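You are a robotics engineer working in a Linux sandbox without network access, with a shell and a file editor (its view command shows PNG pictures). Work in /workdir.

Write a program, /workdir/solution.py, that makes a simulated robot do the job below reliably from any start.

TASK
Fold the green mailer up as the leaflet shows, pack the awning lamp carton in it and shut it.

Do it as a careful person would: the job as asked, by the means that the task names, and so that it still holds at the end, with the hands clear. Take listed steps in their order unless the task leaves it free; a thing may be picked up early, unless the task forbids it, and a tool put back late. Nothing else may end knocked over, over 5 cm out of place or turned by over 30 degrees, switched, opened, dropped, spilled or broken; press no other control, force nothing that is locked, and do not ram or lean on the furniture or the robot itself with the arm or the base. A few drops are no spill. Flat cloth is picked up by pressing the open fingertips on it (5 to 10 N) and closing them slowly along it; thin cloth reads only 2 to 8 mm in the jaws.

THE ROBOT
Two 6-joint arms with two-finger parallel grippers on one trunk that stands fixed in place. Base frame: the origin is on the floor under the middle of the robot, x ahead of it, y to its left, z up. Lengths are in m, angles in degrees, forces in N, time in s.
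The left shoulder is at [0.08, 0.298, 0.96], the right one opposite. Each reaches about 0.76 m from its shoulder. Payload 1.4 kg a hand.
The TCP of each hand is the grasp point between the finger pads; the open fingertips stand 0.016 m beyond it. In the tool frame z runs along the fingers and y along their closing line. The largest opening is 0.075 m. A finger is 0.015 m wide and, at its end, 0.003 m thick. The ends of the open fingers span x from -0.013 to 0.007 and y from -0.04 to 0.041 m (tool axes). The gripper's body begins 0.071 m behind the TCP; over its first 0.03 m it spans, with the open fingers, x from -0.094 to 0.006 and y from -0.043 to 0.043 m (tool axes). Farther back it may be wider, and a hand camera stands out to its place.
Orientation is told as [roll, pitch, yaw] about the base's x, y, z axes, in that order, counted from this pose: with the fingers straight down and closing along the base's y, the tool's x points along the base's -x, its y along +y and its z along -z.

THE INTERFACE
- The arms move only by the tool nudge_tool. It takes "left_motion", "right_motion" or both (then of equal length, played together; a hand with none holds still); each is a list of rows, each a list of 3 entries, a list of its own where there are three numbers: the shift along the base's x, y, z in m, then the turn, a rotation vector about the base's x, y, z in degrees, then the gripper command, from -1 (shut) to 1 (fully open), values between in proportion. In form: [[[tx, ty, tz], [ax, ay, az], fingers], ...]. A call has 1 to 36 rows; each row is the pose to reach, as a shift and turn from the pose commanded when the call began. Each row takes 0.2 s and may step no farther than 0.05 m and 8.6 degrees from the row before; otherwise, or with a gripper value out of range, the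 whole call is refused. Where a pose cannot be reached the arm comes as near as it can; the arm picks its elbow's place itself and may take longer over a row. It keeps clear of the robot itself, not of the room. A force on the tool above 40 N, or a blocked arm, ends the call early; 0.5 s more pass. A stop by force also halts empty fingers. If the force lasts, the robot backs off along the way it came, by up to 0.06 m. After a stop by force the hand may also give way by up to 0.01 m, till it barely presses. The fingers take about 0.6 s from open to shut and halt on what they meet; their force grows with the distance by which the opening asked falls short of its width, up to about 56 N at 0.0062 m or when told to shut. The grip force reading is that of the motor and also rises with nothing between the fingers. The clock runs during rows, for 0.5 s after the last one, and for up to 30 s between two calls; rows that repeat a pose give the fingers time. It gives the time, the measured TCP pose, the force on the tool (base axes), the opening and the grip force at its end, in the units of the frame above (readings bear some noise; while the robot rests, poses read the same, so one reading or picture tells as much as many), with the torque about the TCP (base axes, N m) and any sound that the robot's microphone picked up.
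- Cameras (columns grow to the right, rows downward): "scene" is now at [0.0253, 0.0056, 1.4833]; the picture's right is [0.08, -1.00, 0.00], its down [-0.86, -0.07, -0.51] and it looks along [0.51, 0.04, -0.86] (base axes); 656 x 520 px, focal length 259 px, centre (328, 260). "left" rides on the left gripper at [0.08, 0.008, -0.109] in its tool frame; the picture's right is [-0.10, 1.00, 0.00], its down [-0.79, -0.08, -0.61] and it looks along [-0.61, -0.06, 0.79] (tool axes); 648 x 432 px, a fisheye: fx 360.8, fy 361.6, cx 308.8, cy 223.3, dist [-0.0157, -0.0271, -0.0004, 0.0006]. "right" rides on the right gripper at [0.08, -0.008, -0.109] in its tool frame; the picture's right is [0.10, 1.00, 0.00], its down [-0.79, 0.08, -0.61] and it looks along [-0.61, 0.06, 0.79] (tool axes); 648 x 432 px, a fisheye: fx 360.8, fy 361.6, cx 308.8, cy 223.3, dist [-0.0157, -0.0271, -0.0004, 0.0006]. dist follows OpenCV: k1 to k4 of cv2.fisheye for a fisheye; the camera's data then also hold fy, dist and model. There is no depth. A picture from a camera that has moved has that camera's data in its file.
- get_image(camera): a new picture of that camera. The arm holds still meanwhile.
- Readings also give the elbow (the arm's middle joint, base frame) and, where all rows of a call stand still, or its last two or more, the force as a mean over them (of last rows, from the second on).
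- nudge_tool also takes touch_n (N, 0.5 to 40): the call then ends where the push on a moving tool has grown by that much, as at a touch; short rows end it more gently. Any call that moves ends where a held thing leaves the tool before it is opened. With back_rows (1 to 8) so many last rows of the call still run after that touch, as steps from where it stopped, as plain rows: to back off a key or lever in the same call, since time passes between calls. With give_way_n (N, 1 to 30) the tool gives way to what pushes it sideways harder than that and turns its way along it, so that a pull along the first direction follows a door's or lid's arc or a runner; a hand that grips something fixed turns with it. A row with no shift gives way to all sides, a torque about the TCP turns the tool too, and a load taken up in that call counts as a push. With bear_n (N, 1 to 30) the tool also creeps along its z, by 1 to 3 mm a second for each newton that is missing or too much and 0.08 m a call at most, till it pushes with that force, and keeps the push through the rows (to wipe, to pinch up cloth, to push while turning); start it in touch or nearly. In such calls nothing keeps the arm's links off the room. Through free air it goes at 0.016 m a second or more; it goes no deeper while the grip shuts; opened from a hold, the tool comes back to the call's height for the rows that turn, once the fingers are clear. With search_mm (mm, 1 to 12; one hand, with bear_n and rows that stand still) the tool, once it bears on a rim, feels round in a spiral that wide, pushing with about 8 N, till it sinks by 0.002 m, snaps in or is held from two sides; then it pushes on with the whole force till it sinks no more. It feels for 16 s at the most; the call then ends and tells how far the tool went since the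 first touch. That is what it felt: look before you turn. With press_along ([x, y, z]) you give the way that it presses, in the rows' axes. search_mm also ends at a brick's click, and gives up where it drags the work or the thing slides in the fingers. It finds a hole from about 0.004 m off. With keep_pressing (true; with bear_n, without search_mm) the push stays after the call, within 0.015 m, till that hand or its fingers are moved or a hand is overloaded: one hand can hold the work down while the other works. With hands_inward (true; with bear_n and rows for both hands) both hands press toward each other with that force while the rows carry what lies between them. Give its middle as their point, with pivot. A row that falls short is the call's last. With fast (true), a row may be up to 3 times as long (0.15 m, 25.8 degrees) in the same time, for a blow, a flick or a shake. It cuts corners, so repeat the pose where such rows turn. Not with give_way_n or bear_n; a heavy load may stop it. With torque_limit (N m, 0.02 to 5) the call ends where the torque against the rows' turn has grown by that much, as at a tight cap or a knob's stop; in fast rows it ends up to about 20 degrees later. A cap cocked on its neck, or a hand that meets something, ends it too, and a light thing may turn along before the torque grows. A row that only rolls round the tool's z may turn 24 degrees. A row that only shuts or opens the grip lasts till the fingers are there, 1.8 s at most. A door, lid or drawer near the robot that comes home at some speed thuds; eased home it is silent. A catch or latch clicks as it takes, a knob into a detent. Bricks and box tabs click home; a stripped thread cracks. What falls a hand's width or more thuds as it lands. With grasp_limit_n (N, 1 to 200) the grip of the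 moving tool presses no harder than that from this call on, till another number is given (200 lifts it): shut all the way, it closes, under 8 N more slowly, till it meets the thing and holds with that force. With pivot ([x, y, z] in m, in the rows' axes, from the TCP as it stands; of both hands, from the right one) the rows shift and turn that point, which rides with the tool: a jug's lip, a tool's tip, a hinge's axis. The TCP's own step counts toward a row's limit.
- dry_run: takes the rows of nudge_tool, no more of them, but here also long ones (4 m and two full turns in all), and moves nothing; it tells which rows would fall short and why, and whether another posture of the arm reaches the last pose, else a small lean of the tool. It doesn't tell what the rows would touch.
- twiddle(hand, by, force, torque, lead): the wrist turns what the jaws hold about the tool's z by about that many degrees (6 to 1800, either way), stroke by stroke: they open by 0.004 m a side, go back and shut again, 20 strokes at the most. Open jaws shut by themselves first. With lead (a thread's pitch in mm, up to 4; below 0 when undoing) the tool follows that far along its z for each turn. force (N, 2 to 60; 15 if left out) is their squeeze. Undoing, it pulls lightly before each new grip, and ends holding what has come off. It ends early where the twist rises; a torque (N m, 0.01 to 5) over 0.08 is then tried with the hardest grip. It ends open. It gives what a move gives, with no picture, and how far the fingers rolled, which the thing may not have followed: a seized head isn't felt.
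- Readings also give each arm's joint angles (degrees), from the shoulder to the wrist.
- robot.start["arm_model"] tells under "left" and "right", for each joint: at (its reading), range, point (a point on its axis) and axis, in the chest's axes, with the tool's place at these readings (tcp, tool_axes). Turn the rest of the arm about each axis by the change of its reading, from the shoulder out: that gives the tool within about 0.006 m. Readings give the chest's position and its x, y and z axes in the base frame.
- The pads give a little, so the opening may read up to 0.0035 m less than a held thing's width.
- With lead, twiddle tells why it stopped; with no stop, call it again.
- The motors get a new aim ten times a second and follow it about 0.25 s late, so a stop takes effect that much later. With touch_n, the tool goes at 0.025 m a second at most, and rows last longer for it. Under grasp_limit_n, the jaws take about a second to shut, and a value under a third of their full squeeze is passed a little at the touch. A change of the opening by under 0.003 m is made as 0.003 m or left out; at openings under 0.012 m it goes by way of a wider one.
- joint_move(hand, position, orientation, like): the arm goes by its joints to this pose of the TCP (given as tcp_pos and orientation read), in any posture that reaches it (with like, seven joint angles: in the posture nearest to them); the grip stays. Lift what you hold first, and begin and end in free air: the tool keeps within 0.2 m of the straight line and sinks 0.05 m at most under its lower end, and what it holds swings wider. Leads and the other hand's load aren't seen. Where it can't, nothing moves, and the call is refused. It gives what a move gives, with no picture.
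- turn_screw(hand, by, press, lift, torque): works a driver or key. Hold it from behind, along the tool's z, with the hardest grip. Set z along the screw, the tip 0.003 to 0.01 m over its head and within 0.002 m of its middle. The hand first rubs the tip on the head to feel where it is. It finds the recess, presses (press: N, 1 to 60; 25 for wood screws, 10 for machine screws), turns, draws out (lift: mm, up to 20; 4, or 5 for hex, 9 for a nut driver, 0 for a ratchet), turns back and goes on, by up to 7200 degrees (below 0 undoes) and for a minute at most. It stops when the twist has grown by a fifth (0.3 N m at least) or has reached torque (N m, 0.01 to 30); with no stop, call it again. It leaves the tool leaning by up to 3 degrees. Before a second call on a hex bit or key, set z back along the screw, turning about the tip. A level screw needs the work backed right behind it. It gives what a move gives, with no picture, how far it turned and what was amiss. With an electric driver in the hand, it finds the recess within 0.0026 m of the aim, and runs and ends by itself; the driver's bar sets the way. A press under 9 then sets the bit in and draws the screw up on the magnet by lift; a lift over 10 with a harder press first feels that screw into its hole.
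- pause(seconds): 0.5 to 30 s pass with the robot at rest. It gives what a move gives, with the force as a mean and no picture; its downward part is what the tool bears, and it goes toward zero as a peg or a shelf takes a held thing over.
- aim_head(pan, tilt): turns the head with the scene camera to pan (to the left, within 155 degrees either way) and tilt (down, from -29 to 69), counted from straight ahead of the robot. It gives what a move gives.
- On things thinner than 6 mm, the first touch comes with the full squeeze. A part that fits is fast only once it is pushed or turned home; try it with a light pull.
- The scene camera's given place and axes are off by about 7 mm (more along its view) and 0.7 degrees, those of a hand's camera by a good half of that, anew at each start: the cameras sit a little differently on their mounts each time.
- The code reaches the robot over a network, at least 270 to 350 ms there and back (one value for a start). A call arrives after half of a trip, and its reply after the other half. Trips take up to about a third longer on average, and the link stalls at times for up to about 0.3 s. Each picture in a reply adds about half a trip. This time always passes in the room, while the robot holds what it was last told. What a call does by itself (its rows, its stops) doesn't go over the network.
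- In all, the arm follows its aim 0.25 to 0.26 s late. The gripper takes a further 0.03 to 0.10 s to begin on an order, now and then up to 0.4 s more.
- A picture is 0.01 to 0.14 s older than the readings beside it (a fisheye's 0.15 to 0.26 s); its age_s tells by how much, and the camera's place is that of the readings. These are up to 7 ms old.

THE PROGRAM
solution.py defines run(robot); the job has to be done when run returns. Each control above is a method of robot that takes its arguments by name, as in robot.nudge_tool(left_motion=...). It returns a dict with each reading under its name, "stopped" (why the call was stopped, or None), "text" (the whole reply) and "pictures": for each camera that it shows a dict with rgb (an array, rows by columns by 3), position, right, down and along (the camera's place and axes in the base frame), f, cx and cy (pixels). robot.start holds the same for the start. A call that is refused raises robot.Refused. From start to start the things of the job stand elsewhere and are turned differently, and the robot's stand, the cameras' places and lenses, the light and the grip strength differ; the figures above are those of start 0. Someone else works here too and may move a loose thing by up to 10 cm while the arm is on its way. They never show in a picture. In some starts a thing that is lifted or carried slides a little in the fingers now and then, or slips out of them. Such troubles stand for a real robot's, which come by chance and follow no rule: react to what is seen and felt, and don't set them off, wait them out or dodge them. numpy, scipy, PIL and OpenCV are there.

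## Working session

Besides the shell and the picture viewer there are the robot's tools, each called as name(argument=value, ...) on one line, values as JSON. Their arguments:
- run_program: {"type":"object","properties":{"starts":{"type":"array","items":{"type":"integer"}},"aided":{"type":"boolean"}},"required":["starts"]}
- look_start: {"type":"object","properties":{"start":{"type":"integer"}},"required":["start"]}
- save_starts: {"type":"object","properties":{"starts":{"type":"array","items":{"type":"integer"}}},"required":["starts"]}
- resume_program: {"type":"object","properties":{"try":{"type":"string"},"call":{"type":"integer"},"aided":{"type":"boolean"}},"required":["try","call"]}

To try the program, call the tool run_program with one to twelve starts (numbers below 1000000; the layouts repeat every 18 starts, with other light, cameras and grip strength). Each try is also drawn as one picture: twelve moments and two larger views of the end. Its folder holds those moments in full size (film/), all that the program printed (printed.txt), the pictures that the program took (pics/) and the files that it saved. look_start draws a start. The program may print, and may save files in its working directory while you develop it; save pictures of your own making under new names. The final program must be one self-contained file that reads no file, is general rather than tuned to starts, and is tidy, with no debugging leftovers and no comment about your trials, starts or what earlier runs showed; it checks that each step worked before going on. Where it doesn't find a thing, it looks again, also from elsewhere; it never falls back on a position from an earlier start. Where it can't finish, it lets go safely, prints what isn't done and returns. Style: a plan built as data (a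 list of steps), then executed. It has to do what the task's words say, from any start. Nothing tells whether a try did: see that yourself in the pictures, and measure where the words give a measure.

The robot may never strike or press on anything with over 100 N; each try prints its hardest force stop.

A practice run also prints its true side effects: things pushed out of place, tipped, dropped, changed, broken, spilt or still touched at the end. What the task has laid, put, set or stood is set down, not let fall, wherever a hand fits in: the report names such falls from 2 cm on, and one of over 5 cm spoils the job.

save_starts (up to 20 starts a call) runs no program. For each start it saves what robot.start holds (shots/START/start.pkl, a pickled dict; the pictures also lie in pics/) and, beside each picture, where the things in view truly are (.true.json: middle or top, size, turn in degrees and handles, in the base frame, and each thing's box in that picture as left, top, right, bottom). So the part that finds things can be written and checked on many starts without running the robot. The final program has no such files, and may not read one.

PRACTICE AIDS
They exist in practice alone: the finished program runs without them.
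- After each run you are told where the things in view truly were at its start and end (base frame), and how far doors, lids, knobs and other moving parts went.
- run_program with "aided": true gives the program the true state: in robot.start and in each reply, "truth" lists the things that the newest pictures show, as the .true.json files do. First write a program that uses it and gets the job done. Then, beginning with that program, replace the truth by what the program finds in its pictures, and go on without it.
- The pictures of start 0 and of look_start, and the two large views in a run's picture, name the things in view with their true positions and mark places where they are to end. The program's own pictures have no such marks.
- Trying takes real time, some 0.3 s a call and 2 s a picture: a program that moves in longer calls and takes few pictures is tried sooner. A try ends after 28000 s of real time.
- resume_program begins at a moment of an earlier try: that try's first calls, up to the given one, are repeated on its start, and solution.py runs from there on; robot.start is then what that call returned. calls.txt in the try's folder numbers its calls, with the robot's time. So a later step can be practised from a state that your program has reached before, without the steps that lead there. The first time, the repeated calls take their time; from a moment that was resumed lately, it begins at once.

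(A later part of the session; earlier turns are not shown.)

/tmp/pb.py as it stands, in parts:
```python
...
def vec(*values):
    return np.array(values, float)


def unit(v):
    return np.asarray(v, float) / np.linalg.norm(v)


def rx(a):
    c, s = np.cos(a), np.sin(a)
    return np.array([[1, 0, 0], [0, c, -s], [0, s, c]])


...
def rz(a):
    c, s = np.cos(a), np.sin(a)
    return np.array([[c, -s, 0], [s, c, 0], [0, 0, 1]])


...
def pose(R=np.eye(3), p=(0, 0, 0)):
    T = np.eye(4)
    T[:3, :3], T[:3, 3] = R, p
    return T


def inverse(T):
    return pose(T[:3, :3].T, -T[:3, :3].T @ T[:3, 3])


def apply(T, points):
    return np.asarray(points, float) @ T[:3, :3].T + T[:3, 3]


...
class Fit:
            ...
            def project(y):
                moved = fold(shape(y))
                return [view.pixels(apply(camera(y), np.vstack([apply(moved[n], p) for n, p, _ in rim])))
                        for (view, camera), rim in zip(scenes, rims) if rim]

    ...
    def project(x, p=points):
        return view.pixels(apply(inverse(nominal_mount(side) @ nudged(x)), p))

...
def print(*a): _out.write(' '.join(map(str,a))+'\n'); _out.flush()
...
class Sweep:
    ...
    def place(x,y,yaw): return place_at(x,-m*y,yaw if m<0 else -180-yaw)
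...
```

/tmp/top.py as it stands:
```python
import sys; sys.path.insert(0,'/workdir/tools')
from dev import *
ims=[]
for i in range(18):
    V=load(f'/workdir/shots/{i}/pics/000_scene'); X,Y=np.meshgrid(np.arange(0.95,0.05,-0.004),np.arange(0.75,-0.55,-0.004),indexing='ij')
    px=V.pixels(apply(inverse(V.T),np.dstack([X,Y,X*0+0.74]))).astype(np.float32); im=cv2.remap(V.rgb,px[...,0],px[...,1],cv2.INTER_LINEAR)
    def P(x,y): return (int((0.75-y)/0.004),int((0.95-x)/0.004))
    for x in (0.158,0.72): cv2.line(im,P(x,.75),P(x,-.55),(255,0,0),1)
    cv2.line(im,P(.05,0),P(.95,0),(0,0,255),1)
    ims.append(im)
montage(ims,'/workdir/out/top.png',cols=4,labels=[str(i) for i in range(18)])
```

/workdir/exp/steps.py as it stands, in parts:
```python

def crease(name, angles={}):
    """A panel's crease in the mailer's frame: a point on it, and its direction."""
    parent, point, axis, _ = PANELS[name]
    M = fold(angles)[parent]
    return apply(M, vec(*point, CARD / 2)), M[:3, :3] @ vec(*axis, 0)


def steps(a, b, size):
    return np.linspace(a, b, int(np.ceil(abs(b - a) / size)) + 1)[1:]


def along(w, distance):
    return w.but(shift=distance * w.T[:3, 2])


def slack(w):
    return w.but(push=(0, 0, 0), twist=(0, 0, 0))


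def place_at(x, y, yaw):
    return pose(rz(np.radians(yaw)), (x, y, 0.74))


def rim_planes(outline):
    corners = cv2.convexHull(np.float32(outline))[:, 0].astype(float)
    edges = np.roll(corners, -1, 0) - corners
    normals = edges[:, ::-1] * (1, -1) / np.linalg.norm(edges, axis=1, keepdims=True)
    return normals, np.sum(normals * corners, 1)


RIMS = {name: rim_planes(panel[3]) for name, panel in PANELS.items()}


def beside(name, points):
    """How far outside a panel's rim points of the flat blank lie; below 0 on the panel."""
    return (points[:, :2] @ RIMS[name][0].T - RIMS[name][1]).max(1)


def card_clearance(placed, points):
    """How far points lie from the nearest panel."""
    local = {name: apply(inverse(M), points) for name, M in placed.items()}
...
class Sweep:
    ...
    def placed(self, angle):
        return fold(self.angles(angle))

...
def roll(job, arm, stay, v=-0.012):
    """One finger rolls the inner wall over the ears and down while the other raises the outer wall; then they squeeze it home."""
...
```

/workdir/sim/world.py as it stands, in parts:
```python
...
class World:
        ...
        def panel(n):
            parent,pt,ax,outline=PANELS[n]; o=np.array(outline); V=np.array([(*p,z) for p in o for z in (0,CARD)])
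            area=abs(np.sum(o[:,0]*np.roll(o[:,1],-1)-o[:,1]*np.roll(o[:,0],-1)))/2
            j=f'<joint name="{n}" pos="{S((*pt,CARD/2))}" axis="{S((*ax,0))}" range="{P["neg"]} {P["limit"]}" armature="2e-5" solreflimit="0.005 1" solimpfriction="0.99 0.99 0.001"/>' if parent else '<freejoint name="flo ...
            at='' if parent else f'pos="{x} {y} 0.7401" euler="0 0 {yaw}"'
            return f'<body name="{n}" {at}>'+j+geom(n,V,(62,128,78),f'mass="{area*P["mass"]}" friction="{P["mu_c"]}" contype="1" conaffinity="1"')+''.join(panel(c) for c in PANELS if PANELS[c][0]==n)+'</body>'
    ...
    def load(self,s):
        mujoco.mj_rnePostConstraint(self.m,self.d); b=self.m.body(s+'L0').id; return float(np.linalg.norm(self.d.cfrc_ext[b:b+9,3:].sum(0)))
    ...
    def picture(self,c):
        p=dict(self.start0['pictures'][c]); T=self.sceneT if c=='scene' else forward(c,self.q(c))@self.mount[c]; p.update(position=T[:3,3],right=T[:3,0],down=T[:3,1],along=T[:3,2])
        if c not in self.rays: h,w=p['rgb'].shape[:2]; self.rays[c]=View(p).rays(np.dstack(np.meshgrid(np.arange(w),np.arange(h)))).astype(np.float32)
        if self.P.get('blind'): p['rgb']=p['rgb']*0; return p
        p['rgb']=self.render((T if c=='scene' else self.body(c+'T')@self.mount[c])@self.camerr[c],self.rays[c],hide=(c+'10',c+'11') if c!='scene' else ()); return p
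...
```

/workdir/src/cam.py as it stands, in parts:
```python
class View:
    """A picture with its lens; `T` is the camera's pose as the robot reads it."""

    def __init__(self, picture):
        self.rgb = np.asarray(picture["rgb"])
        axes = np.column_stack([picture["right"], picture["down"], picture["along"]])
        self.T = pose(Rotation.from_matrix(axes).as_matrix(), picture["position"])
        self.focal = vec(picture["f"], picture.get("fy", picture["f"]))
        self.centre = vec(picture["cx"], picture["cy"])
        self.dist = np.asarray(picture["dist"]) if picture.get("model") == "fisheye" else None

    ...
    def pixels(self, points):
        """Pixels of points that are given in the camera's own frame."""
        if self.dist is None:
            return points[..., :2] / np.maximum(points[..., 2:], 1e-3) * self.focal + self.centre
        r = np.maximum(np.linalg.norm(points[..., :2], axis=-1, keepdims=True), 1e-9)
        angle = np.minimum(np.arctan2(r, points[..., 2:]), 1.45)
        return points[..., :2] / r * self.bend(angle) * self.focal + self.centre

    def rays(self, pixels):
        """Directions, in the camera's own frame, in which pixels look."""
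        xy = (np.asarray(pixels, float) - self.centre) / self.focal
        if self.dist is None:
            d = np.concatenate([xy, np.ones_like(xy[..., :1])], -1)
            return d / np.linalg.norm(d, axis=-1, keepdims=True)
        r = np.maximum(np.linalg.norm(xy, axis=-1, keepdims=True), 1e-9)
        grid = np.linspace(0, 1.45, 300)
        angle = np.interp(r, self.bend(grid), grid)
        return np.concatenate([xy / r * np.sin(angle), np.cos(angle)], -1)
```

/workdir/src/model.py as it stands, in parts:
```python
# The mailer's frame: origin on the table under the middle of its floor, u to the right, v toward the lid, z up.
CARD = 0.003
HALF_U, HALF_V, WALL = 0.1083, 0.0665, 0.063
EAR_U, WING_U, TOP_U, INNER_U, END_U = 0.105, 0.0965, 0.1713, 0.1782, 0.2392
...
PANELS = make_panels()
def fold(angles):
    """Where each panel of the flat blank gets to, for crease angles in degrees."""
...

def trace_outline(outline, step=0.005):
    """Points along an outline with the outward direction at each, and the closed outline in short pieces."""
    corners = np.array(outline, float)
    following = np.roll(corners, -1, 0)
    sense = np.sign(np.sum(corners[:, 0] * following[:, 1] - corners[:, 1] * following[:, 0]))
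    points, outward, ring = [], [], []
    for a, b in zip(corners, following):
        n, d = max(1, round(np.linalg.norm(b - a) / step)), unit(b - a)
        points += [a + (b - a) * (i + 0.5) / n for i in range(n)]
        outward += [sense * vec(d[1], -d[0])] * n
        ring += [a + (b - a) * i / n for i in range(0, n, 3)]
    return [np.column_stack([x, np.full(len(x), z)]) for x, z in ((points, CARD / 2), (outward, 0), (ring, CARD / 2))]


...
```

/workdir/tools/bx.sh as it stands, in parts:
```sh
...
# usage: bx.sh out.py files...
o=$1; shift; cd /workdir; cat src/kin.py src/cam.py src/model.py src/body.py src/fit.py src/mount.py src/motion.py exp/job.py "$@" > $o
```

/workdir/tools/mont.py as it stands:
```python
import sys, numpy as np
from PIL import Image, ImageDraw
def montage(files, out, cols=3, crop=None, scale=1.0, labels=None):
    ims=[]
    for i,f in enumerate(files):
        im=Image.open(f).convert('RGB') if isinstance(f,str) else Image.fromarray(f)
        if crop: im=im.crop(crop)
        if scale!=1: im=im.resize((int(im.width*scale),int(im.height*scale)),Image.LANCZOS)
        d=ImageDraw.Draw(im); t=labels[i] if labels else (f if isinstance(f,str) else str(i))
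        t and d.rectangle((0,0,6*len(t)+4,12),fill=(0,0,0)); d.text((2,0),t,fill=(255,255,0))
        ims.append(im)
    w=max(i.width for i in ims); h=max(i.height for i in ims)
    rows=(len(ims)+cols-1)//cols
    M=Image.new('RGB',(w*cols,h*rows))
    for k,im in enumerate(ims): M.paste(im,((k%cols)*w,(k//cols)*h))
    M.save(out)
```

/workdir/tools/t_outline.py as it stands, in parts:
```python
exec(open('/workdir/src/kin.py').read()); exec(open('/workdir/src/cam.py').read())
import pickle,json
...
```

View /workdir/out/m.png

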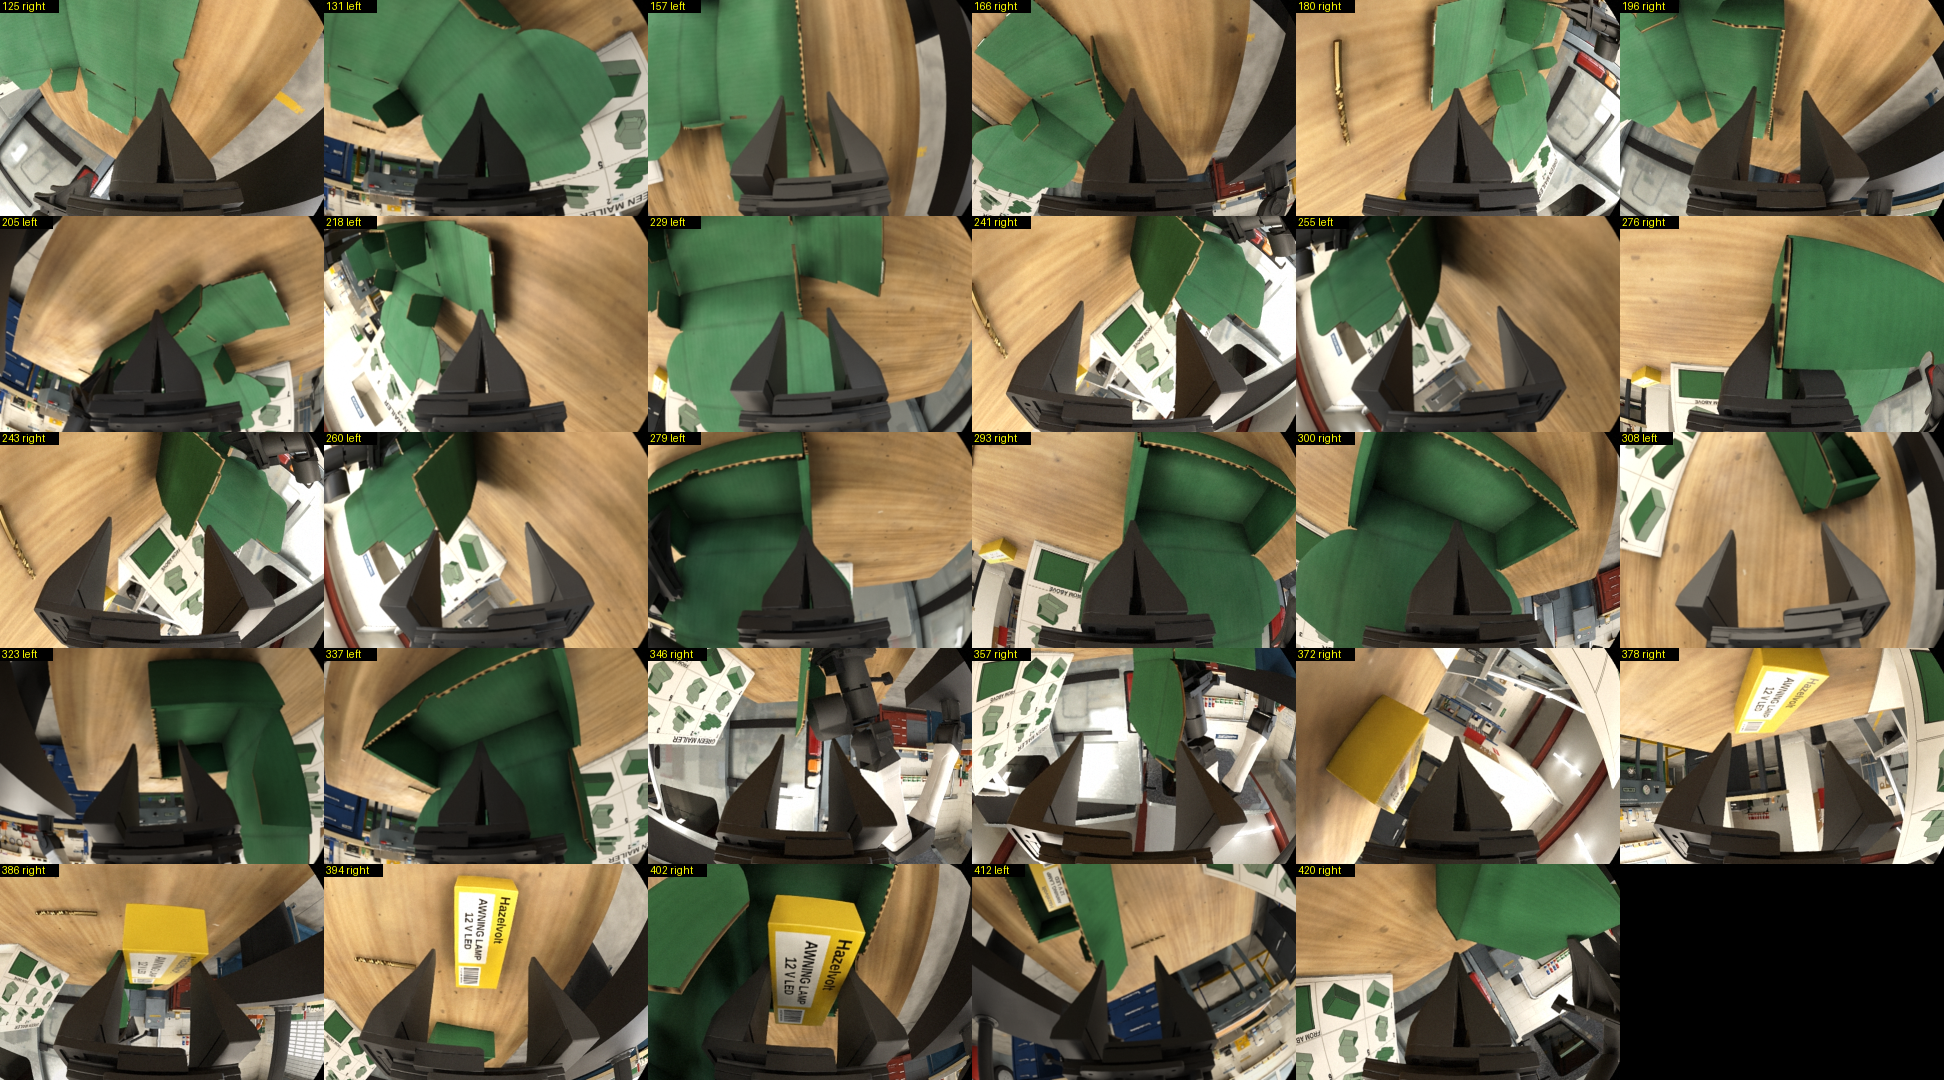

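```bash
cd /workdir; cat exp/survey.py; cat tools/top.py | head -30; grep -h "out of reach" runs/0[1-4]*/log.txt | cut -c1-250 | sed 's/TEXT [0-9]*//' | sort | uniq | head -8; python3 - <<'E'
import pickle,glob,sys,numpy as np,cv2
sys.path.insert(0,'tools')
from mont import montage
ims=[]
for d in sorted(glob.glob('runs/03[67]_*'),key=lambda d:int(d.split('start')[1])):
    L=pickle.load(open(d+'/log.pkl','rb'))['log']
    p=[e['r']['pictures']['scene'] for e in L if 'scene' in (e['r'].get('pictures') or {})][-1]
    ims.append(np.asarray(p['rgb'])[70:380,130:530])
print([(e['call'],list(e['r'].get('pictures') or [])) for e in L])
montage(ims,'out/m.png',cols=5,labels=[str(i) for i in range(18)])
E
```

```text
def main(job):
    job.leaflet=place_at(2,0,-90)
    for a in job.arms.values(): park(job,a)
    job.note(job.robot.aim_head(pan=0,tilt=58))
    for c in ('scene','left','right'): job.note(job.robot.get_image(camera=c))
    job.show('parked')
import pickle,sys
sys.path.insert(0,'/workdir/tools')
from mont import montage
for f in ['kin','cam','model','body','fit']: exec(open(f'/workdir/src/{f}.py').read())
def top(view,cell=0.003):
    x,y=np.mgrid[1.1:0.1:-cell,0.8:-0.8:-cell]
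    return sample(view.rgb,view.pixels(apply(inverse(view.T),np.dstack([x,y,0*x+0.74]))))
if __name__=='__main__':
    ks=[int(a) for a in sys.argv[1:]]
    montage([top(View(pickle.load(open(f'/workdir/shots/{k}/start.pkl','rb'))['pictures']['scene'])) for k in ks],'/workdir/out/a.png',cols=3,labels=[str(k) for k in ks])
    left hand out of reach, approached as far as the arm can: row 1 (row 1: the arm would meet the other arm; short by 0.003 m and 5.0 degrees)
    left hand out of reach, approached as far as the arm can: row 12 (row 12: the arm would meet the robot's body; short by 0.004 m and 5.0 degrees)
    left hand out of reach, approached as far as the arm can: row 13 (row 13: the arm would meet the robot's body; short by 0.006 m and 2.0 degrees)
    left hand out of reach, approached as far as the arm can: row 15 (row 15: joint 6 at its end (1 is at the shoulder); short by 0.004 m and 0.0 degrees)
    left hand out of reach, approached as far as the arm can: row 15 (row 15: the arm would meet the robot's body; short by 0.003 m and 2.0 degrees)
    left hand out of reach, approached as far as the arm can: row 17 (row 17: the arm would meet the other arm; short by 0.014 m and 0.0 degrees)
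    left hand out of reach, approached as far as the arm can: row 17 (row 17: the arm would meet the robot's body; short by 0.01 m and 4.0 degrees)
    left hand out of reach, approached as far as the arm can: row 27 (row 27: the arm would meet the other arm; short by 0.006 m and 3.0 degrees)
[(1, []), (2, []), (3, []), (4, ['scene']), (5, ['left']), (6, ['right'])]
```

View /workdir/out/m.png

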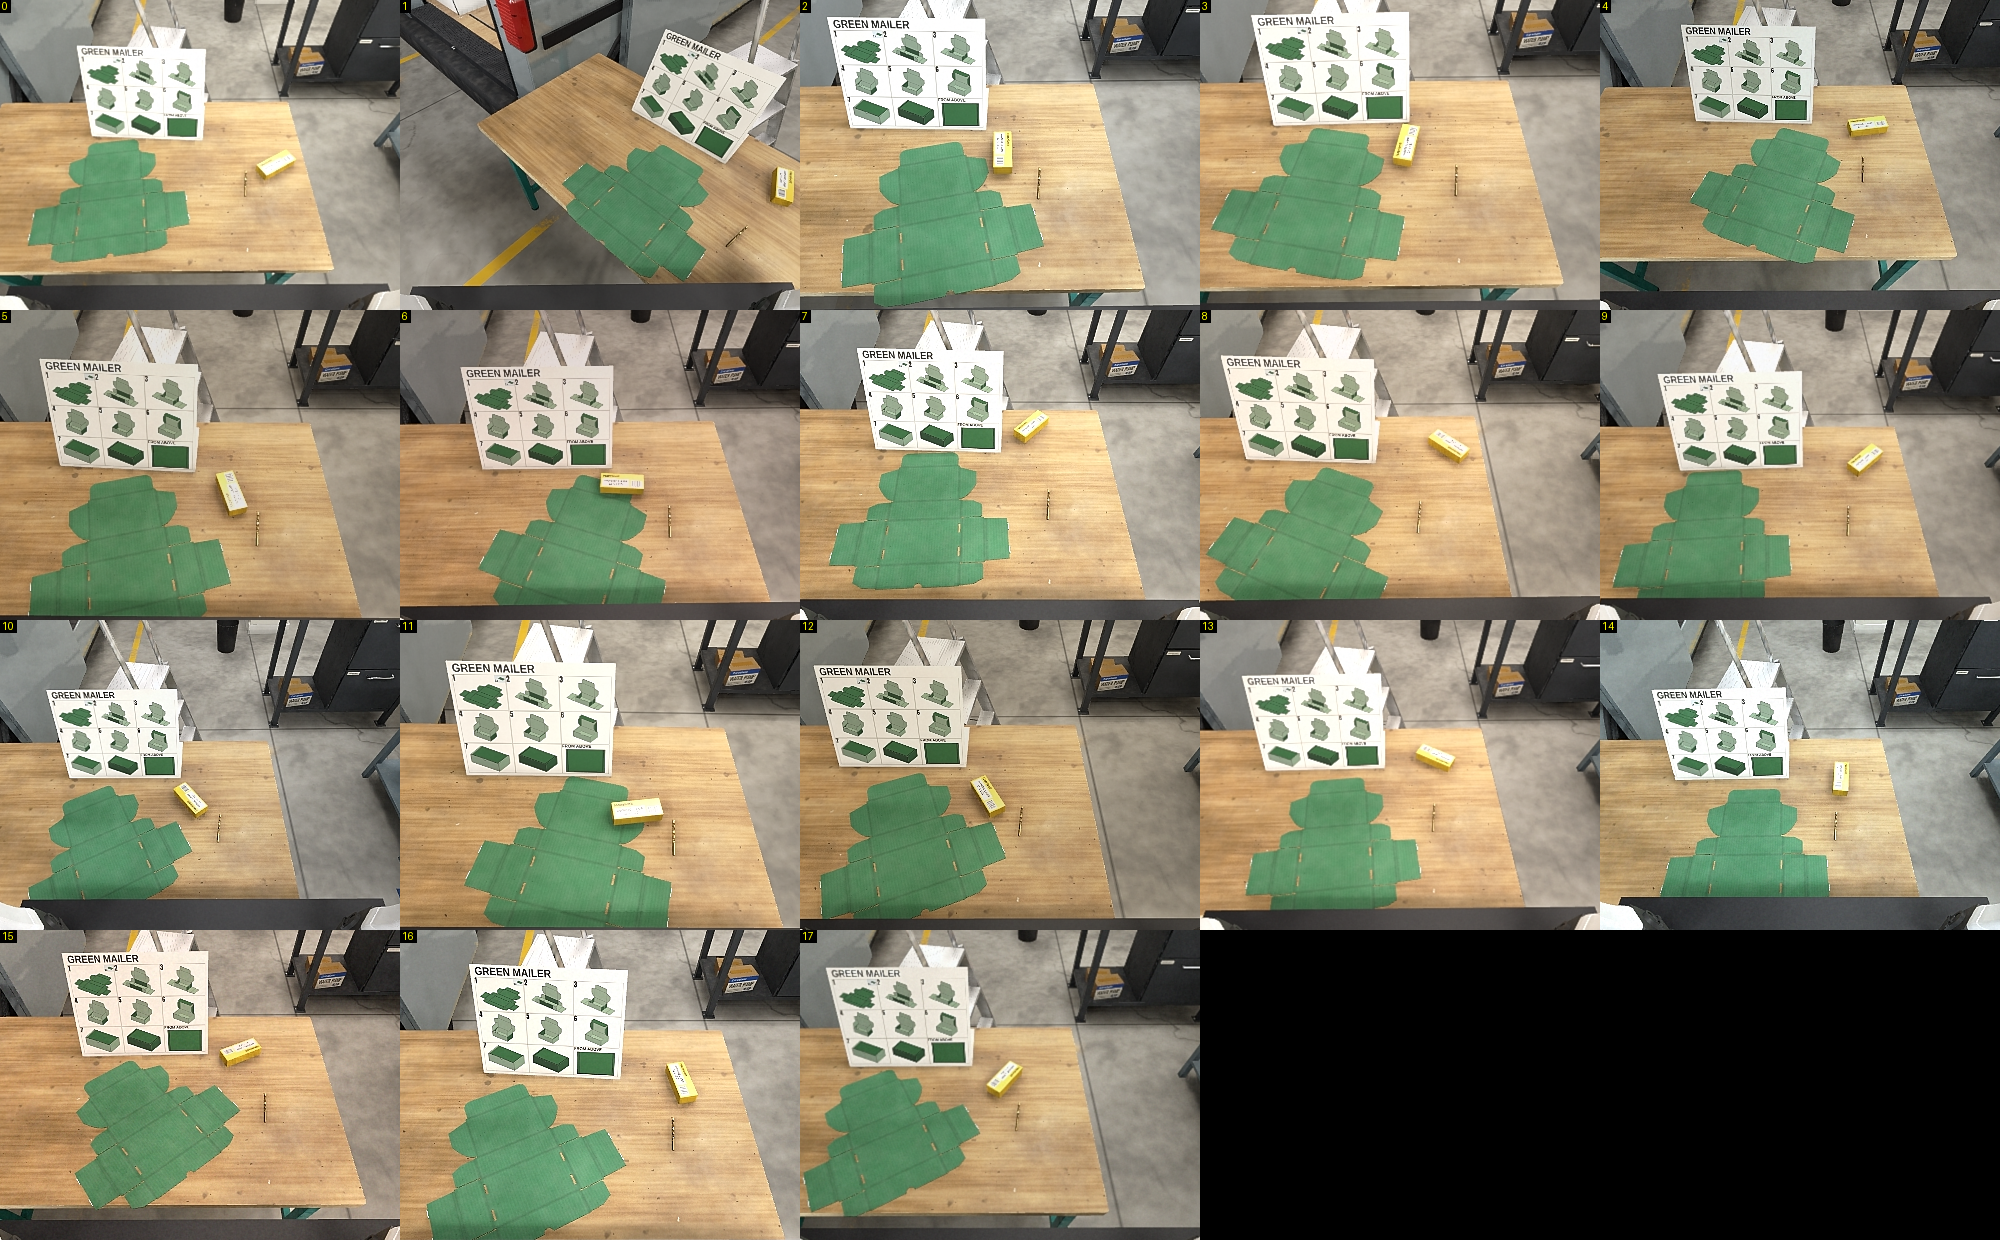

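```bash
cd /workdir; mkdir -p old && cp -r src old/src_c17 && cp -r exp old/exp_c17 && python3 - <<'E'
s=open('src/model.py').read()
s=s[:s.index("def trace_outline(")]
s+='''def crease(name, angles={}):
    """A panel's crease in the mailer's frame: a point on it, and its direction."""
    parent, point, axis, _ = PANELS[name]
    M = fold(angles)[parent]
    return apply(M, vec(*point, CARD / 2)), M[:3, :3] @ vec(*axis, 0)


def lineage(name):
    return [name, *lineage(PANELS[name][0])] if name else []


def place_at(x, y, yaw):
    """A pose on the table."""
    return pose(rz(np.radians(yaw)), (x, y, TABLE))


def bearing(T):
    return np.degrees(np.arctan2(T[1, 0], T[0, 0]))


class Shape:
    """Flat faces of one thickness, each given by its outline in its own frame.
    Points are strung along the outlines, each with its face, its outward direction and whether the edge is a cut one."""

    def __init__(self, outlines, thickness=0.0):
        self.names, self.thickness, self.rings, self.planes = list(outlines), thickness, {}, {}
        points, outward, face = [], [], []
        for k, (name, outline) in enumerate(outlines.items()):
            corners, ring = np.array(outline, float), []
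            sense = np.sign(cv2.contourArea(np.float32(corners), True))
            for a, b in zip(corners, np.roll(corners, -1, 0)):
                n, d = max(1, round(np.linalg.norm(b - a) / 0.005)), unit(b - a)
                points += [(*(a + (b - a) * (i + 0.5) / n), thickness / 2) for i in range(n)]
                ring += [(*(a + (b - a) * i / n), thickness / 2) for i in range(0, n, 3)]
                outward += [sense * vec(d[1], -d[0], 0)] * n
                face += [k] * n
            hull = cv2.convexHull(np.float32(corners))[:, 0].astype(float)
            normals = np.array([unit((d[1], -d[0])) for d in np.roll(hull, -1, 0) - hull])
            self.rings[name], self.planes[name] = np.array(ring), (normals, np.sum(normals * hull, 1))
        self.points, self.outward, self.face = np.array(points), np.array(outward), np.array(face)
        self.cut = np.all([self.beside(name, self.points + 0.001 * self.outward) > 0 for name in outlines], 0) & (thickness > 0)

    def beside(self, name, points):
        """How far outside a face's outline points in its own frame lie; below 0 on the face."""
        normals, offsets = self.planes[name]
        return (points[:, :2] @ normals.T - offsets).max(1)

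    def clearance(self, placed, points):
        """How far points lie from the nearest face."""
        local = {name: apply(inverse(M), points) for name, M in placed.items()}
        return np.min([np.hypot(np.maximum(self.beside(name, p), 0), p[:, 2] - self.thickness / 2)
                       for name, p in local.items()], 0) - self.thickness / 2


def rectangle(x, y):
    return [(-x / 2, -y / 2), (x / 2, -y / 2), (x / 2, y / 2), (-x / 2, y / 2)]


def box_clearance(T, size, points):
    """How far points lie from a block of that size about a pose."""
    outside = np.abs(apply(inverse(T), points)) - np.asarray(size) / 2
    return np.linalg.norm(np.maximum(outside, 0), axis=1) + np.minimum(outside.max(1), 0)


def carried(T, placed):
    return {name: T @ M for name, M in placed.items()}


CARTON_SIZE = vec(0.13, 0.052, 0.032)
CARTON_FACES = {(k, s): pose(np.roll(np.eye(3), -k - 1, 1), s * np.eye(3)[k] * CARTON_SIZE / 2) for k in range(3) for s in (-1, 1)}
LEAFLET_FACES = {"board": pose(rx(np.radians(60))) @ pose(p=(0, 0.15, 0))}
MAILER = Shape({name: panel[3] for name, panel in PANELS.items()}, CARD)
CARTON = Shape({(k, s): rectangle(*np.roll(CARTON_SIZE, -k - 1)[:2]) for k, s in CARTON_FACES})
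LEAFLET = Shape({"board": rectangle(0.42, 0.3)})
CREASES = MAILER.names[1:]
'''
s=s.replace("CARD = 0.003\n","TABLE, CARD = 0.74, 0.003\n")
open('src/model.py','w').write(s)
E
cat > src/sight.py <<'E'


class Colours:
    """What each pixel of a picture shows. For each shape: `evidence` for or against it and, where its edges are
    measured, the pixels that are surely `inside` and `outside` and a `tint` that falls across the edge."""

    def __init__(self, rgb):
        r, g, b = cv2.split(cv2.GaussianBlur(rgb.astype(np.float32), (0, 0), 0.7))
        over_red, over_blue = (g - r) / (g + r + 12), (g - b) / (g + b + 12)
        green = (over_red > 0.09) & (over_blue > 0.05) & (over_blue > 0.3 * over_red) & (g > 22)
        yellow = (over_blue > 0.2 - 2 * np.minimum(over_red, -0.02)) & (over_red < 0.04) & (r > 70)
        wood = (over_red < -0.025) & (over_blue > 0.07) & (r > 70) & ~yellow
        paper = (np.abs(over_red) < 0.06) & (over_blue < 0.07) & (g > 0.75 * np.percentile(g, 98))
        clear = wood | (over_red < 0.06) & (g > 100) & ~yellow
        green, yellow, wood, paper, clear = map(np.float32, (green, yellow, wood, paper, clear))
        self.wood, self.light = wood, g
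        self.evidence = {MAILER: green - 0.7 * wood - 0.3 * clear, CARTON: yellow + 0.3 * paper - 0.5 * (wood + green), LEAFLET: paper - wood}
        self.edges = {MAILER: (green, clear, g - r), CARTON: (yellow, wood + green, g - 1.4 * b)}


def fill(size, outlines):
    mask = np.zeros(size, np.uint8)
    for outline in outlines:
        cv2.fillPoly(mask, [np.round(np.clip(outline, -3000, 3000) * 8).astype(np.int32)], 1, shift=3)
    return mask.astype(np.float32)


def silhouette(view, shape, placed):
    """Mask of a shape in a picture; its faces are placed in the base frame."""
    rings = [apply(inverse(view.T) @ M, shape.rings[name]) for name, M in placed.items()]
    return fill(view.rgb.shape[:2], [view.pixels(ring) for ring in rings if ring[:, 2].max() > 0])


CELL, MAP_CORNER, MAP_SIZE = 0.005, vec(-0.1, -1.0), (320, 400)
MAP_POINTS = np.dstack([*(np.indices(MAP_SIZE) * CELL + MAP_CORNER[:, None, None]), np.full(MAP_SIZE, TABLE)])


def cells(points):
    """Column and row of points in a map of the table."""
    return (points[..., 1::-1] - MAP_CORNER[::-1]) / CELL


def table_map(view, image):
    return sample(image, view.pixels(apply(inverse(view.T), MAP_POINTS)))


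def shadow(eye, shape, placed):
    """What a shape hides of the table's map from an eye."""
    rings = [apply(M, shape.rings[name]) - eye for name, M in placed.items()]
    return fill(MAP_SIZE, [cells(eye + ring * (TABLE - eye[2]) / ring[:, 2:]) for ring in rings])


def grown(mask, distance):
    return np.float32(cv2.distanceTransform(np.uint8(mask < 0.5), cv2.DIST_L2, 3) * CELL <= distance)


def locate(view, shape, faces, guess, turns, region=1.0):
    """Where on the table a shape fits the picture best, turned from a guess by one of some angles; and the share of it that shows."""
    evidence = table_map(view, view.colours.evidence[shape])
    spectrum, best = np.fft.rfft2(np.minimum(evidence, region)), (-np.inf,)
    for angle in turns:
        T = guess @ pose(rz(np.radians(angle)))
        inside = shadow(view.T[:3, 3], shape, carried(T, faces))
        score = np.fft.irfft2(spectrum * np.fft.rfft2(1.5 * inside - 0.5 * grown(inside, 0.015)).conj(), MAP_SIZE)
        shift = np.array(np.unravel_index(score.argmax(), MAP_SIZE))
        if score.max() > best[0]:
            best = score.max(), T, shift, np.roll(inside, shift, (0, 1))
    _, T, shift, inside = best
    found = (cells(T[:3, 3])[::-1] + shift) % MAP_SIZE * CELL + MAP_CORNER
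    return pose(T[:3, :3], (*found, T[2, 3])), np.mean(evidence[inside > 0] > 0)


def search(view, shape, faces, guess, span, region=1.0):
    """Locates a shape coarsely, within a span of turns either way, and then finely, as it is seen from its new place."""
    for turns in (np.arange(-span, span, 6), np.arange(-8, 9, 2), (-1, 0, 1)):
        guess, share = locate(view, shape, faces, guess, turns, region)
    return guess, share


def rim_points(view, shape, placed, cuts):
    """The points of a shape's rims that lie on its silhouette or, with `cuts`, on a cut edge in plain view.
    Gives their faces, their places, their pixels and the outward direction in the picture."""
    frames = np.array([placed[name] for name in shape.names])[shape.face]
    points = np.einsum("nij,nj->ni", frames[:, :3, :3], shape.points) + frames[:, :3, 3]
    outward, up = np.einsum("nij,nj->ni", frames[:, :3, :3], shape.outward), frames[:, :3, 2]
    sight = view.T[:3, 3] - points
    facing = np.sum(sight * outward, 1) > 0
    side = np.sign(np.sum(sight * up, 1)) * np.where(facing & ~(shape.cut & NEAR), -1, 1)
    points = points + side[:, None] * up * shape.thickness / 2
    at = view.project(points)
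    along = view.project(points + 0.001 * np.cross(outward, up)) - at
    length = np.linalg.norm(along, axis=1)
    normal = along[:, ::-1] * (1, -1) / (length[:, None] + 1e-9)
    normal *= np.sign(np.sum(normal * (view.project(points + 0.001 * outward) - at), 1))[:, None]
    mask = silhouette(view, shape, placed)
    seen = np.all([sample(mask, at + distance * normal) < 0.3 for distance in (2.5, 4.5, 7)], 0)
    if cuts:
        plain = shape.cut & facing & (np.sum(normal * (view.project(points - side[:, None] * up * shape.thickness) - at), 1) > 3)
        for name, M in placed.items():
            eye, local = (apply(inverse(M), p) - (0, 0, shape.thickness / 2) for p in (view.T[:3, 3], points))
            behind = local[:, 2] * np.sign(eye[2]) < -shape.thickness
            plain[behind] &= shape.beside(name, eye + (local[behind] - eye) * eye[2] / (eye[2] - local[behind, 2:])) > 0.002
        seen |= plain
    seen &= (-sight @ view.T[:3, 2] > 0.25 * np.linalg.norm(sight, axis=1)) & (length > 0.1)
    seen &= np.all((at > 3) & (at < np.array(mask.shape[::-1]) - 4), 1)
    return shape.face[seen], points[seen], at[seen], normal[seen]


NEAR = True


def find_edges(images, at, normal, reach):
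    """How far along each normal a shape really ends against its background; NaN where that is not seen."""
    steps = np.arange(-reach - 4, reach + 4.5, 1.0)
    inside, outside, tint = (sample(image, at[:, None] + steps[:, None] * normal[:, None]) for image in images)
    fall = tint[:, 3:-5] - tint[:, 5:-3]
    padded = np.pad(fall, ((0, 0), (1, 1)), mode="edge")
    valid = (inside[:, 1:-7] > 0.5) & (outside[:, 6:-2] + outside[:, 7:-1] + outside[:, 8:] > 1.5)
    valid &= (fall >= padded[:, :-2]) & (fall >= padded[:, 2:]) & (fall > 6)
    k = np.where(valid, np.minimum(fall, 25) - np.abs(steps[4:-4]) * 12 / reach, -1e3).argmax(1)
    a, b, c = (padded[np.arange(len(at)), k + i] for i in range(3))
    offset = steps[4:-4][k] + np.clip(0.5 * (a - c) / np.minimum(a - 2 * b + c, -1e-3), -0.5, 0.5)
    return np.where(valid.any(1), offset, np.nan)
E
python3 - <<'E'
s=open('/workdir/src/cam.py').read()
s=s.replace('''    """A picture with its lens; `T` is the camera's pose as the robot reads it."""''','''    """A picture with its lens. `read` is the camera's pose as the robot tells it, `T` as it is believed to be."""''')
s=s.replace('''        self.T = pose(Rotation.from_matrix(axes).as_matrix(), picture["position"])
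''','''        self.T = self.read = pose(Rotation.from_matrix(axes).as_matrix(), picture["position"])
        self.colours = Colours(self.rgb)
''')
s=s[:s.index("    def rays(")]+'''    def project(self, points):
        return self.pixels(apply(inverse(self.T), points))


def sample(image, pixels):
    """An image's values at pixels; 0 outside it."""
    flat = pixels.reshape(-1, 2).astype(np.float32)
    rows = np.pad(flat, ((0, 256 - len(flat) % 256), (0, 0))).reshape(-1, 256, 2)
    return cv2.remap(image, rows[..., 0], rows[..., 1], cv2.INTER_LINEAR, borderValue=0).ravel()[:len(flat)].reshape(pixels.shape[:-1])
'''
open('/workdir/src/cam.py','w').write(s)
E
cat > /tmp/t1.py <<'E'
import pickle,glob,sys,json
for f in ['kin','cam','model','body','sight']: exec(open(f'/workdir/src/{f}.py').read())
def surveys():
    for d in sorted(glob.glob('/workdir/runs/03[67]_*'),key=lambda d:int(d.split('start')[1])):
        L=pickle.load(open(d+'/log.pkl','rb'))['log']; P={}; T={}
        for e in L: P.update(e['r'].get('pictures') or {}); T.update({t['name']:t for t in e['r'].get('truth') or []})
        yield int(d.split('start')[1])%18,P,T,L
if __name__=='__main__':
  for k,P,T,L in surveys():
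    t=time.time(); V=View(P['scene']); out=[]
    for name,shape,faces,z,span in (('green mailer',MAILER,fold({}),0,180),('awning lamp carton',CARTON,CARTON_FACES,.016,90),('mailer leaflet',LEAFLET,LEAFLET_FACES,0,90)):
        G,share=search(V,shape,faces,place_at(.5,0,-90)@pose(p=(0,0,z)),span)
        c=G[:3,3] if shape is not LEAFLET else (G@faces['board'])[:3,3]
        out.append(f"{name[-6:]} {share:.2f} "+(f"d={((c-T[name]['centre'])[:2]*1e3).round()} a={(bearing(G)-T[name]['yaw']+90)%180-90:.0f}" if name in T else '')+(f" {G[:2,3].round(3)} {bearing(G):.0f}" if shape is LEAFLET else ''))
    print(k,' | '.join(out),f'{time.time()-t:.1f}s')
E
python3 /tmp/t1.py
```

```text
0 mailer 0.97 d=[1. 3.] a=1 | carton 1.00 d=[833. 424.] a=-39 | eaflet 0.77  [0.735 0.19 ] -89 0.7s
1 mailer 0.99 d=[  1. -12.] a=1 | carton 0.69 d=[  7. -18.] a=-1 | eaflet 0.73  [ 0.755 -0.425] -97 0.7s
2 mailer 0.98 d=[-2. -4.] a=0 | carton 0.65 d=[ 6. -3.] a=-3 | eaflet 0.73  [0.73 0.24] -86 0.7s
3 mailer 0.92 d=[ 7. -6.] a=1 | carton 0.67 d=[ 5. -0.] a=3 | eaflet 0.75  [0.735 0.17 ] -87 0.7s
4 mailer 0.98 d=[8. 1.] a=1 | carton 0.75 d=[17.  0.] a=4 | eaflet 0.73  [0.84 0.15] -77 0.7s
5 mailer 0.87 d=[-16.   4.] a=-1 | carton 1.00 d=[-372.  747.] a=56 | eaflet 0.73  [0.665 0.2  ] -75 0.7s
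6 mailer 0.82 d=[-1.  5.] a=0 | carton 0.60 d=[4. 8.] a=3 | eaflet 0.71  [0.62  0.165] -87 0.7s
7 mailer 0.96 d=[13. 10.] a=1 | carton 0.68 d=[16. 12.] a=1 | eaflet 0.73  [0.71  0.195] -85 0.7s
8 mailer 0.88 d=[16.  3.] a=1 | carton 0.64 d=[31. -3.] a=1 | eaflet 0.75  [0.68 0.28] -81 0.7s
9 mailer 0.90 d=[-2.  9.] a=0 | carton 0.61 d=[ 0. 10.] a=5 | eaflet 0.76  [0.625 0.195] -87 0.7s
10 mailer 0.86 d=[ 3. -8.] a=1 | carton 0.72 d=[ 6. -6.] a=2 | eaflet 0.74  [0.685 0.265] -75 0.7s
11 mailer 0.86 d=[-8. 18.] a=0 | carton 0.64 d=[-7. 16.] a=-3 | eaflet 0.73  [0.615 0.175] -90 0.7s
12 mailer 0.93 d=[-7. -5.] a=0 | carton 0.62 d=[-8. -4.] a=-3 | eaflet 0.73  [0.715 0.295] -73 0.7s
13 mailer 0.92 d=[-2. -4.] a=1 | carton 0.71 d=[6. 3.] a=-4 | eaflet 0.76  [0.7  0.25] -77 0.7s
14 mailer 0.86 d=[12. -9.] a=0 | carton 0.63 d=[ 23. -19.] a=-1 | eaflet 0.74  [0.645 0.24 ] -81 0.7s
15 mailer 0.98 d=[24. 15.] a=0 | carton 0.70 d=[32.  6.] a=3 | eaflet 0.73  [0.81 0.16] -72 0.7s
16 mailer 0.91 d=[-15.   6.] a=0 | carton 0.88 d=[662. 522.] a=-8 | eaflet 0.72  [0.655 0.14 ] -93 0.7s
17 mailer 0.94 d=[-9. -2.] a=0 | carton 0.73 d=[-8. -3.] a=7 | eaflet 0.76  [0.795 0.25 ] -59 0.7s
```

```bash
cd /workdir; python3 - <<'E'
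s=open('/workdir/src/sight.py').read()
s=s.replace("for turns in (np.arange(-span, span, 6), np.arange(-8, 9, 2), (-1, 0, 1)):","for turns in (np.arange(-span, span, 6), np.arange(-30, 31, 5), np.arange(-8, 9, 2), (-1, 0, 1)):")
open('/workdir/src/sight.py','w').write(s)
E
cat > src/table.py <<'E'


class Table:
    """A map of the table from a picture: where its top is, and how far each place lies from other things on it."""

    def __init__(self, view):
        self.view, self.wood = view, table_map(view, view.colours.wood) > 0.5
        labels, _ = ndimage.label(ndimage.binary_opening(self.wood, iterations=3))
        patches = 1 + np.flatnonzero(np.bincount(labels.ravel())[1:] > 0.25 * np.bincount(labels.ravel())[1:].max())
        self.top = fill(MAP_SIZE, [cv2.convexHull(np.argwhere(np.isin(labels, patches))[:, ::-1])[:, 0]])
E
cat > /tmp/t2.py <<'E'
exec(open('/tmp/t1.py').read().split("if __name__")[0]); exec(open('/workdir/src/table.py').read())
sys.path.insert(0,'/workdir/tools'); from mont import montage
ims=[]
for k,P,T,L in surveys():
    V=View(P['scene']); tb=Table(V); out=[]; im=np.dstack([table_map(V,V.rgb[...,c].astype(np.float32)) for c in range(3)]).astype(np.uint8).copy()
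    def outline(m,c): cv2.drawContours(im,cv2.findContours(np.uint8(m>0.5),cv2.RETR_LIST,cv2.CHAIN_APPROX_NONE)[0],-1,c,1)
    outline(tb.top,(0,0,255))
    for name,shape,faces,z,span in (('awning lamp carton',CARTON,CARTON_FACES,.016,90),('mailer leaflet',LEAFLET,LEAFLET_FACES,0,90)):
        G,share=search(V,shape,faces,place_at(.6,0,-90)@pose(p=(0,0,z)),span,2*grown(tb.top,.03)-1 if shape is CARTON else 1)
        c=G[:3,3] if shape is not LEAFLET else (G@faces['board'])[:3,3]; outline(shadow(V.T[:3,3],shape,carried(G,faces)),(255,0,0))
        out.append(f"{name[-6:]} {share:.2f} "+(f"d={((c-T[name]['centre'])[:2]*1e3).round()} a={(bearing(G)-T[name]['yaw']+90)%180-90:.0f}" if name in T else '')+(f" {G[:2,3].round(3)} {bearing(G):.0f}" if shape is LEAFLET else ''))
    L_=V.colours.light; dark=(cv2.medianBlur(np.uint8(L_),11).astype(np.float32)-L_)/(L_+10)
    im[(table_map(V,dark)>0.2)&(tb.top>0)]=(255,0,255)
    print(k,' | '.join(out)); ims.append(np.ascontiguousarray(im[::-1,::-1][10:280,20:380]))
montage(ims,'/workdir/out/m.png',cols=5,labels=[str(i) for i in range(18)])
E
python3 /tmp/t2.py; grep -h "look" runs/0[23]*/log.txt | awk 'NR%14==0' | cut -c1-90 | head -24
```

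```text
0 carton 0.78 d=[328. 419.] a=-31 | eaflet 0.77  [0.745 0.19 ] -87
1 carton 0.69 d=[  7. -18.] a=-1 | eaflet 0.74  [ 0.76 -0.39] -105
2 carton 0.65 d=[-4. -3.] a=2 | eaflet 0.73  [0.735 0.24 ] -82
3 carton 0.67 d=[ 5. -0.] a=3 | eaflet 0.75  [0.735 0.175] -88
4 carton 0.75 d=[17.  0.] a=1 | eaflet 0.72  [0.825 0.155] -83
5 carton 0.74 d=[263. 277.] a=75 | eaflet 0.73  [0.68 0.18] -67
6 carton 0.77 d=[274. 198.] a=4 | eaflet 0.73  [0.715 0.105] -61
7 carton 0.68 d=[16. 12.] a=1 | eaflet 0.74  [0.76  0.165] -70
8 carton 0.64 d=[31. -3.] a=-1 | eaflet 0.76  [0.73  0.255] -63
9 carton 0.74 d=[160. 380.] a=-43 | eaflet 0.75  [0.695 0.155] -65
10 carton 0.72 d=[ 6. -6.] a=2 | eaflet 0.75  [0.71 0.24] -65
11 carton 0.64 d=[-7. 16.] a=-3 | eaflet 0.72  [0.69 0.13] -66
12 carton 0.62 d=[-8. -4.] a=-3 | eaflet 0.73  [0.73  0.275] -69
13 carton 0.70 d=[6. 3.] a=0 | eaflet 0.76  [0.745 0.21 ] -66
14 carton 0.74 d=[218. 366.] a=-81 | eaflet 0.76  [0.715 0.21 ] -63
15 carton 0.70 d=[32.  6.] a=3 | eaflet 0.72  [0.765 0.18 ] -86
16 carton 0.61 d=[-23.   7.] a=-5 | eaflet 0.72  [0.65 0.14] -94
17 carton 0.73 d=[-8. -3.] a=7 | eaflet 0.76  [0.715 0.295] -89
   look left 160 0.57 [-1.7  1.1 -1.5  1.7 -1.6  4.1] moved [ 6.4 -0.9 -0.7]
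   look left 144 0.63 [-2.1  0.9 -1.3  1.4 -1.9  3.6] moved [-0.5  1.2  0.5]
   look left 138 0.4 [-0.3  1.6 -1.3  0.3 -2.6  5.1] moved [-1.3 -0.1 -0.4]
   look left 167 0.58 [-2.   1.  -1.2  1.3 -1.6  3.9] moved [-0.8 -1.  -0.7]
   look left 106 0.46 [-0.6  1.4 -1.5  0.5 -2.6  4.8] moved [0.3 2.  0.4]
   look left 95 0.43 [-1.1  0.8 -0.8  1.4 -1.6  4.8] moved [-4.6  0.9  0.9]
   look left 85 0.47 [-1.6  1.9 -1.7  0.3 -2.9  3.4] moved [ 0.3  0.3 -1. ]
   look left 75 0.59 [ 1.   0.8 -1.5  2.1  2.4  0.4] moved [ 1.5 -0.9  3.4]
   look left 129 0.6 [-0.8  0.5 -1.   2.  -3.   4.7] moved [-12.8   0.3   2.2]
   look left 89 0.43 [-1.3  1.8 -1.6  0.3 -3.1  4.2] moved [-0.5 -0.9  0. ]
   look left 188 0.68 [-1.7  0.9 -1.2  1.  -1.6  4.2] moved [ 6.8  2.4 -4.4]
   look left 84 1.09 [-0.7 -2.9  5.2 -3.6  1.6 -2.1] moved [-8.7 -8.1 -5.7]
   look left 142 0.63 [ 1.9  2.1 -3.7  3.2  2.3 -4.7] moved [-1.7 -2.3 -0.2]
   look right 199 0.61 [ 0.3 -1.7  4.  -3.7  1.3  0.7] moved [ 2.8 -1.  -0.5]
   look left 114 0.89 [-0.8  1.  -1.6  0.9 -3.7  4.7] moved [-0.9  2.8 -2.9]
   look left 136 0.52 [-1.4  1.5 -1.6  0.9 -2.   4.3] moved [0.6 1.4 0.7]
   look right 146 0.34 [-1.1  1.2 -0.8  2.7  0.9  1.2] moved [15.   3.3 -8.6]
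   look left 115 0.71 [-0.9  1.5 -1.6  1.1 -1.7  5.1] moved [0.3 0.4 0.4]
   look left 99 0.49 [-1.   1.3 -1.5  0.7 -2.2  3.8] moved [1.  1.3 1.2]
   look left 96 0.37 [ 1.   0.9 -1.2  1.1 -0.2  0. ] moved [ 0.6 -0.3  0.1]
   look left 101 0.65 [-1.3  1.1 -1.5  2.2 -1.3  4. ] moved [ 3.2 -4.1 -0.2]
   look left 141 0.67 [-1.1  1.2 -1.6  1.7 -1.9  4.7] moved [-4.9  2.2 -1. ]
   look left 208 0.63 [-1.8  1.  -1.2  1.5 -2.2  3.8] moved [ 2.2  1.9 -1.6]
   look left 116 0.81 [-1.9  0.5 -1.7  1.4 -2.8  3.6] moved [ 2.1  1.9 -0.3]
```

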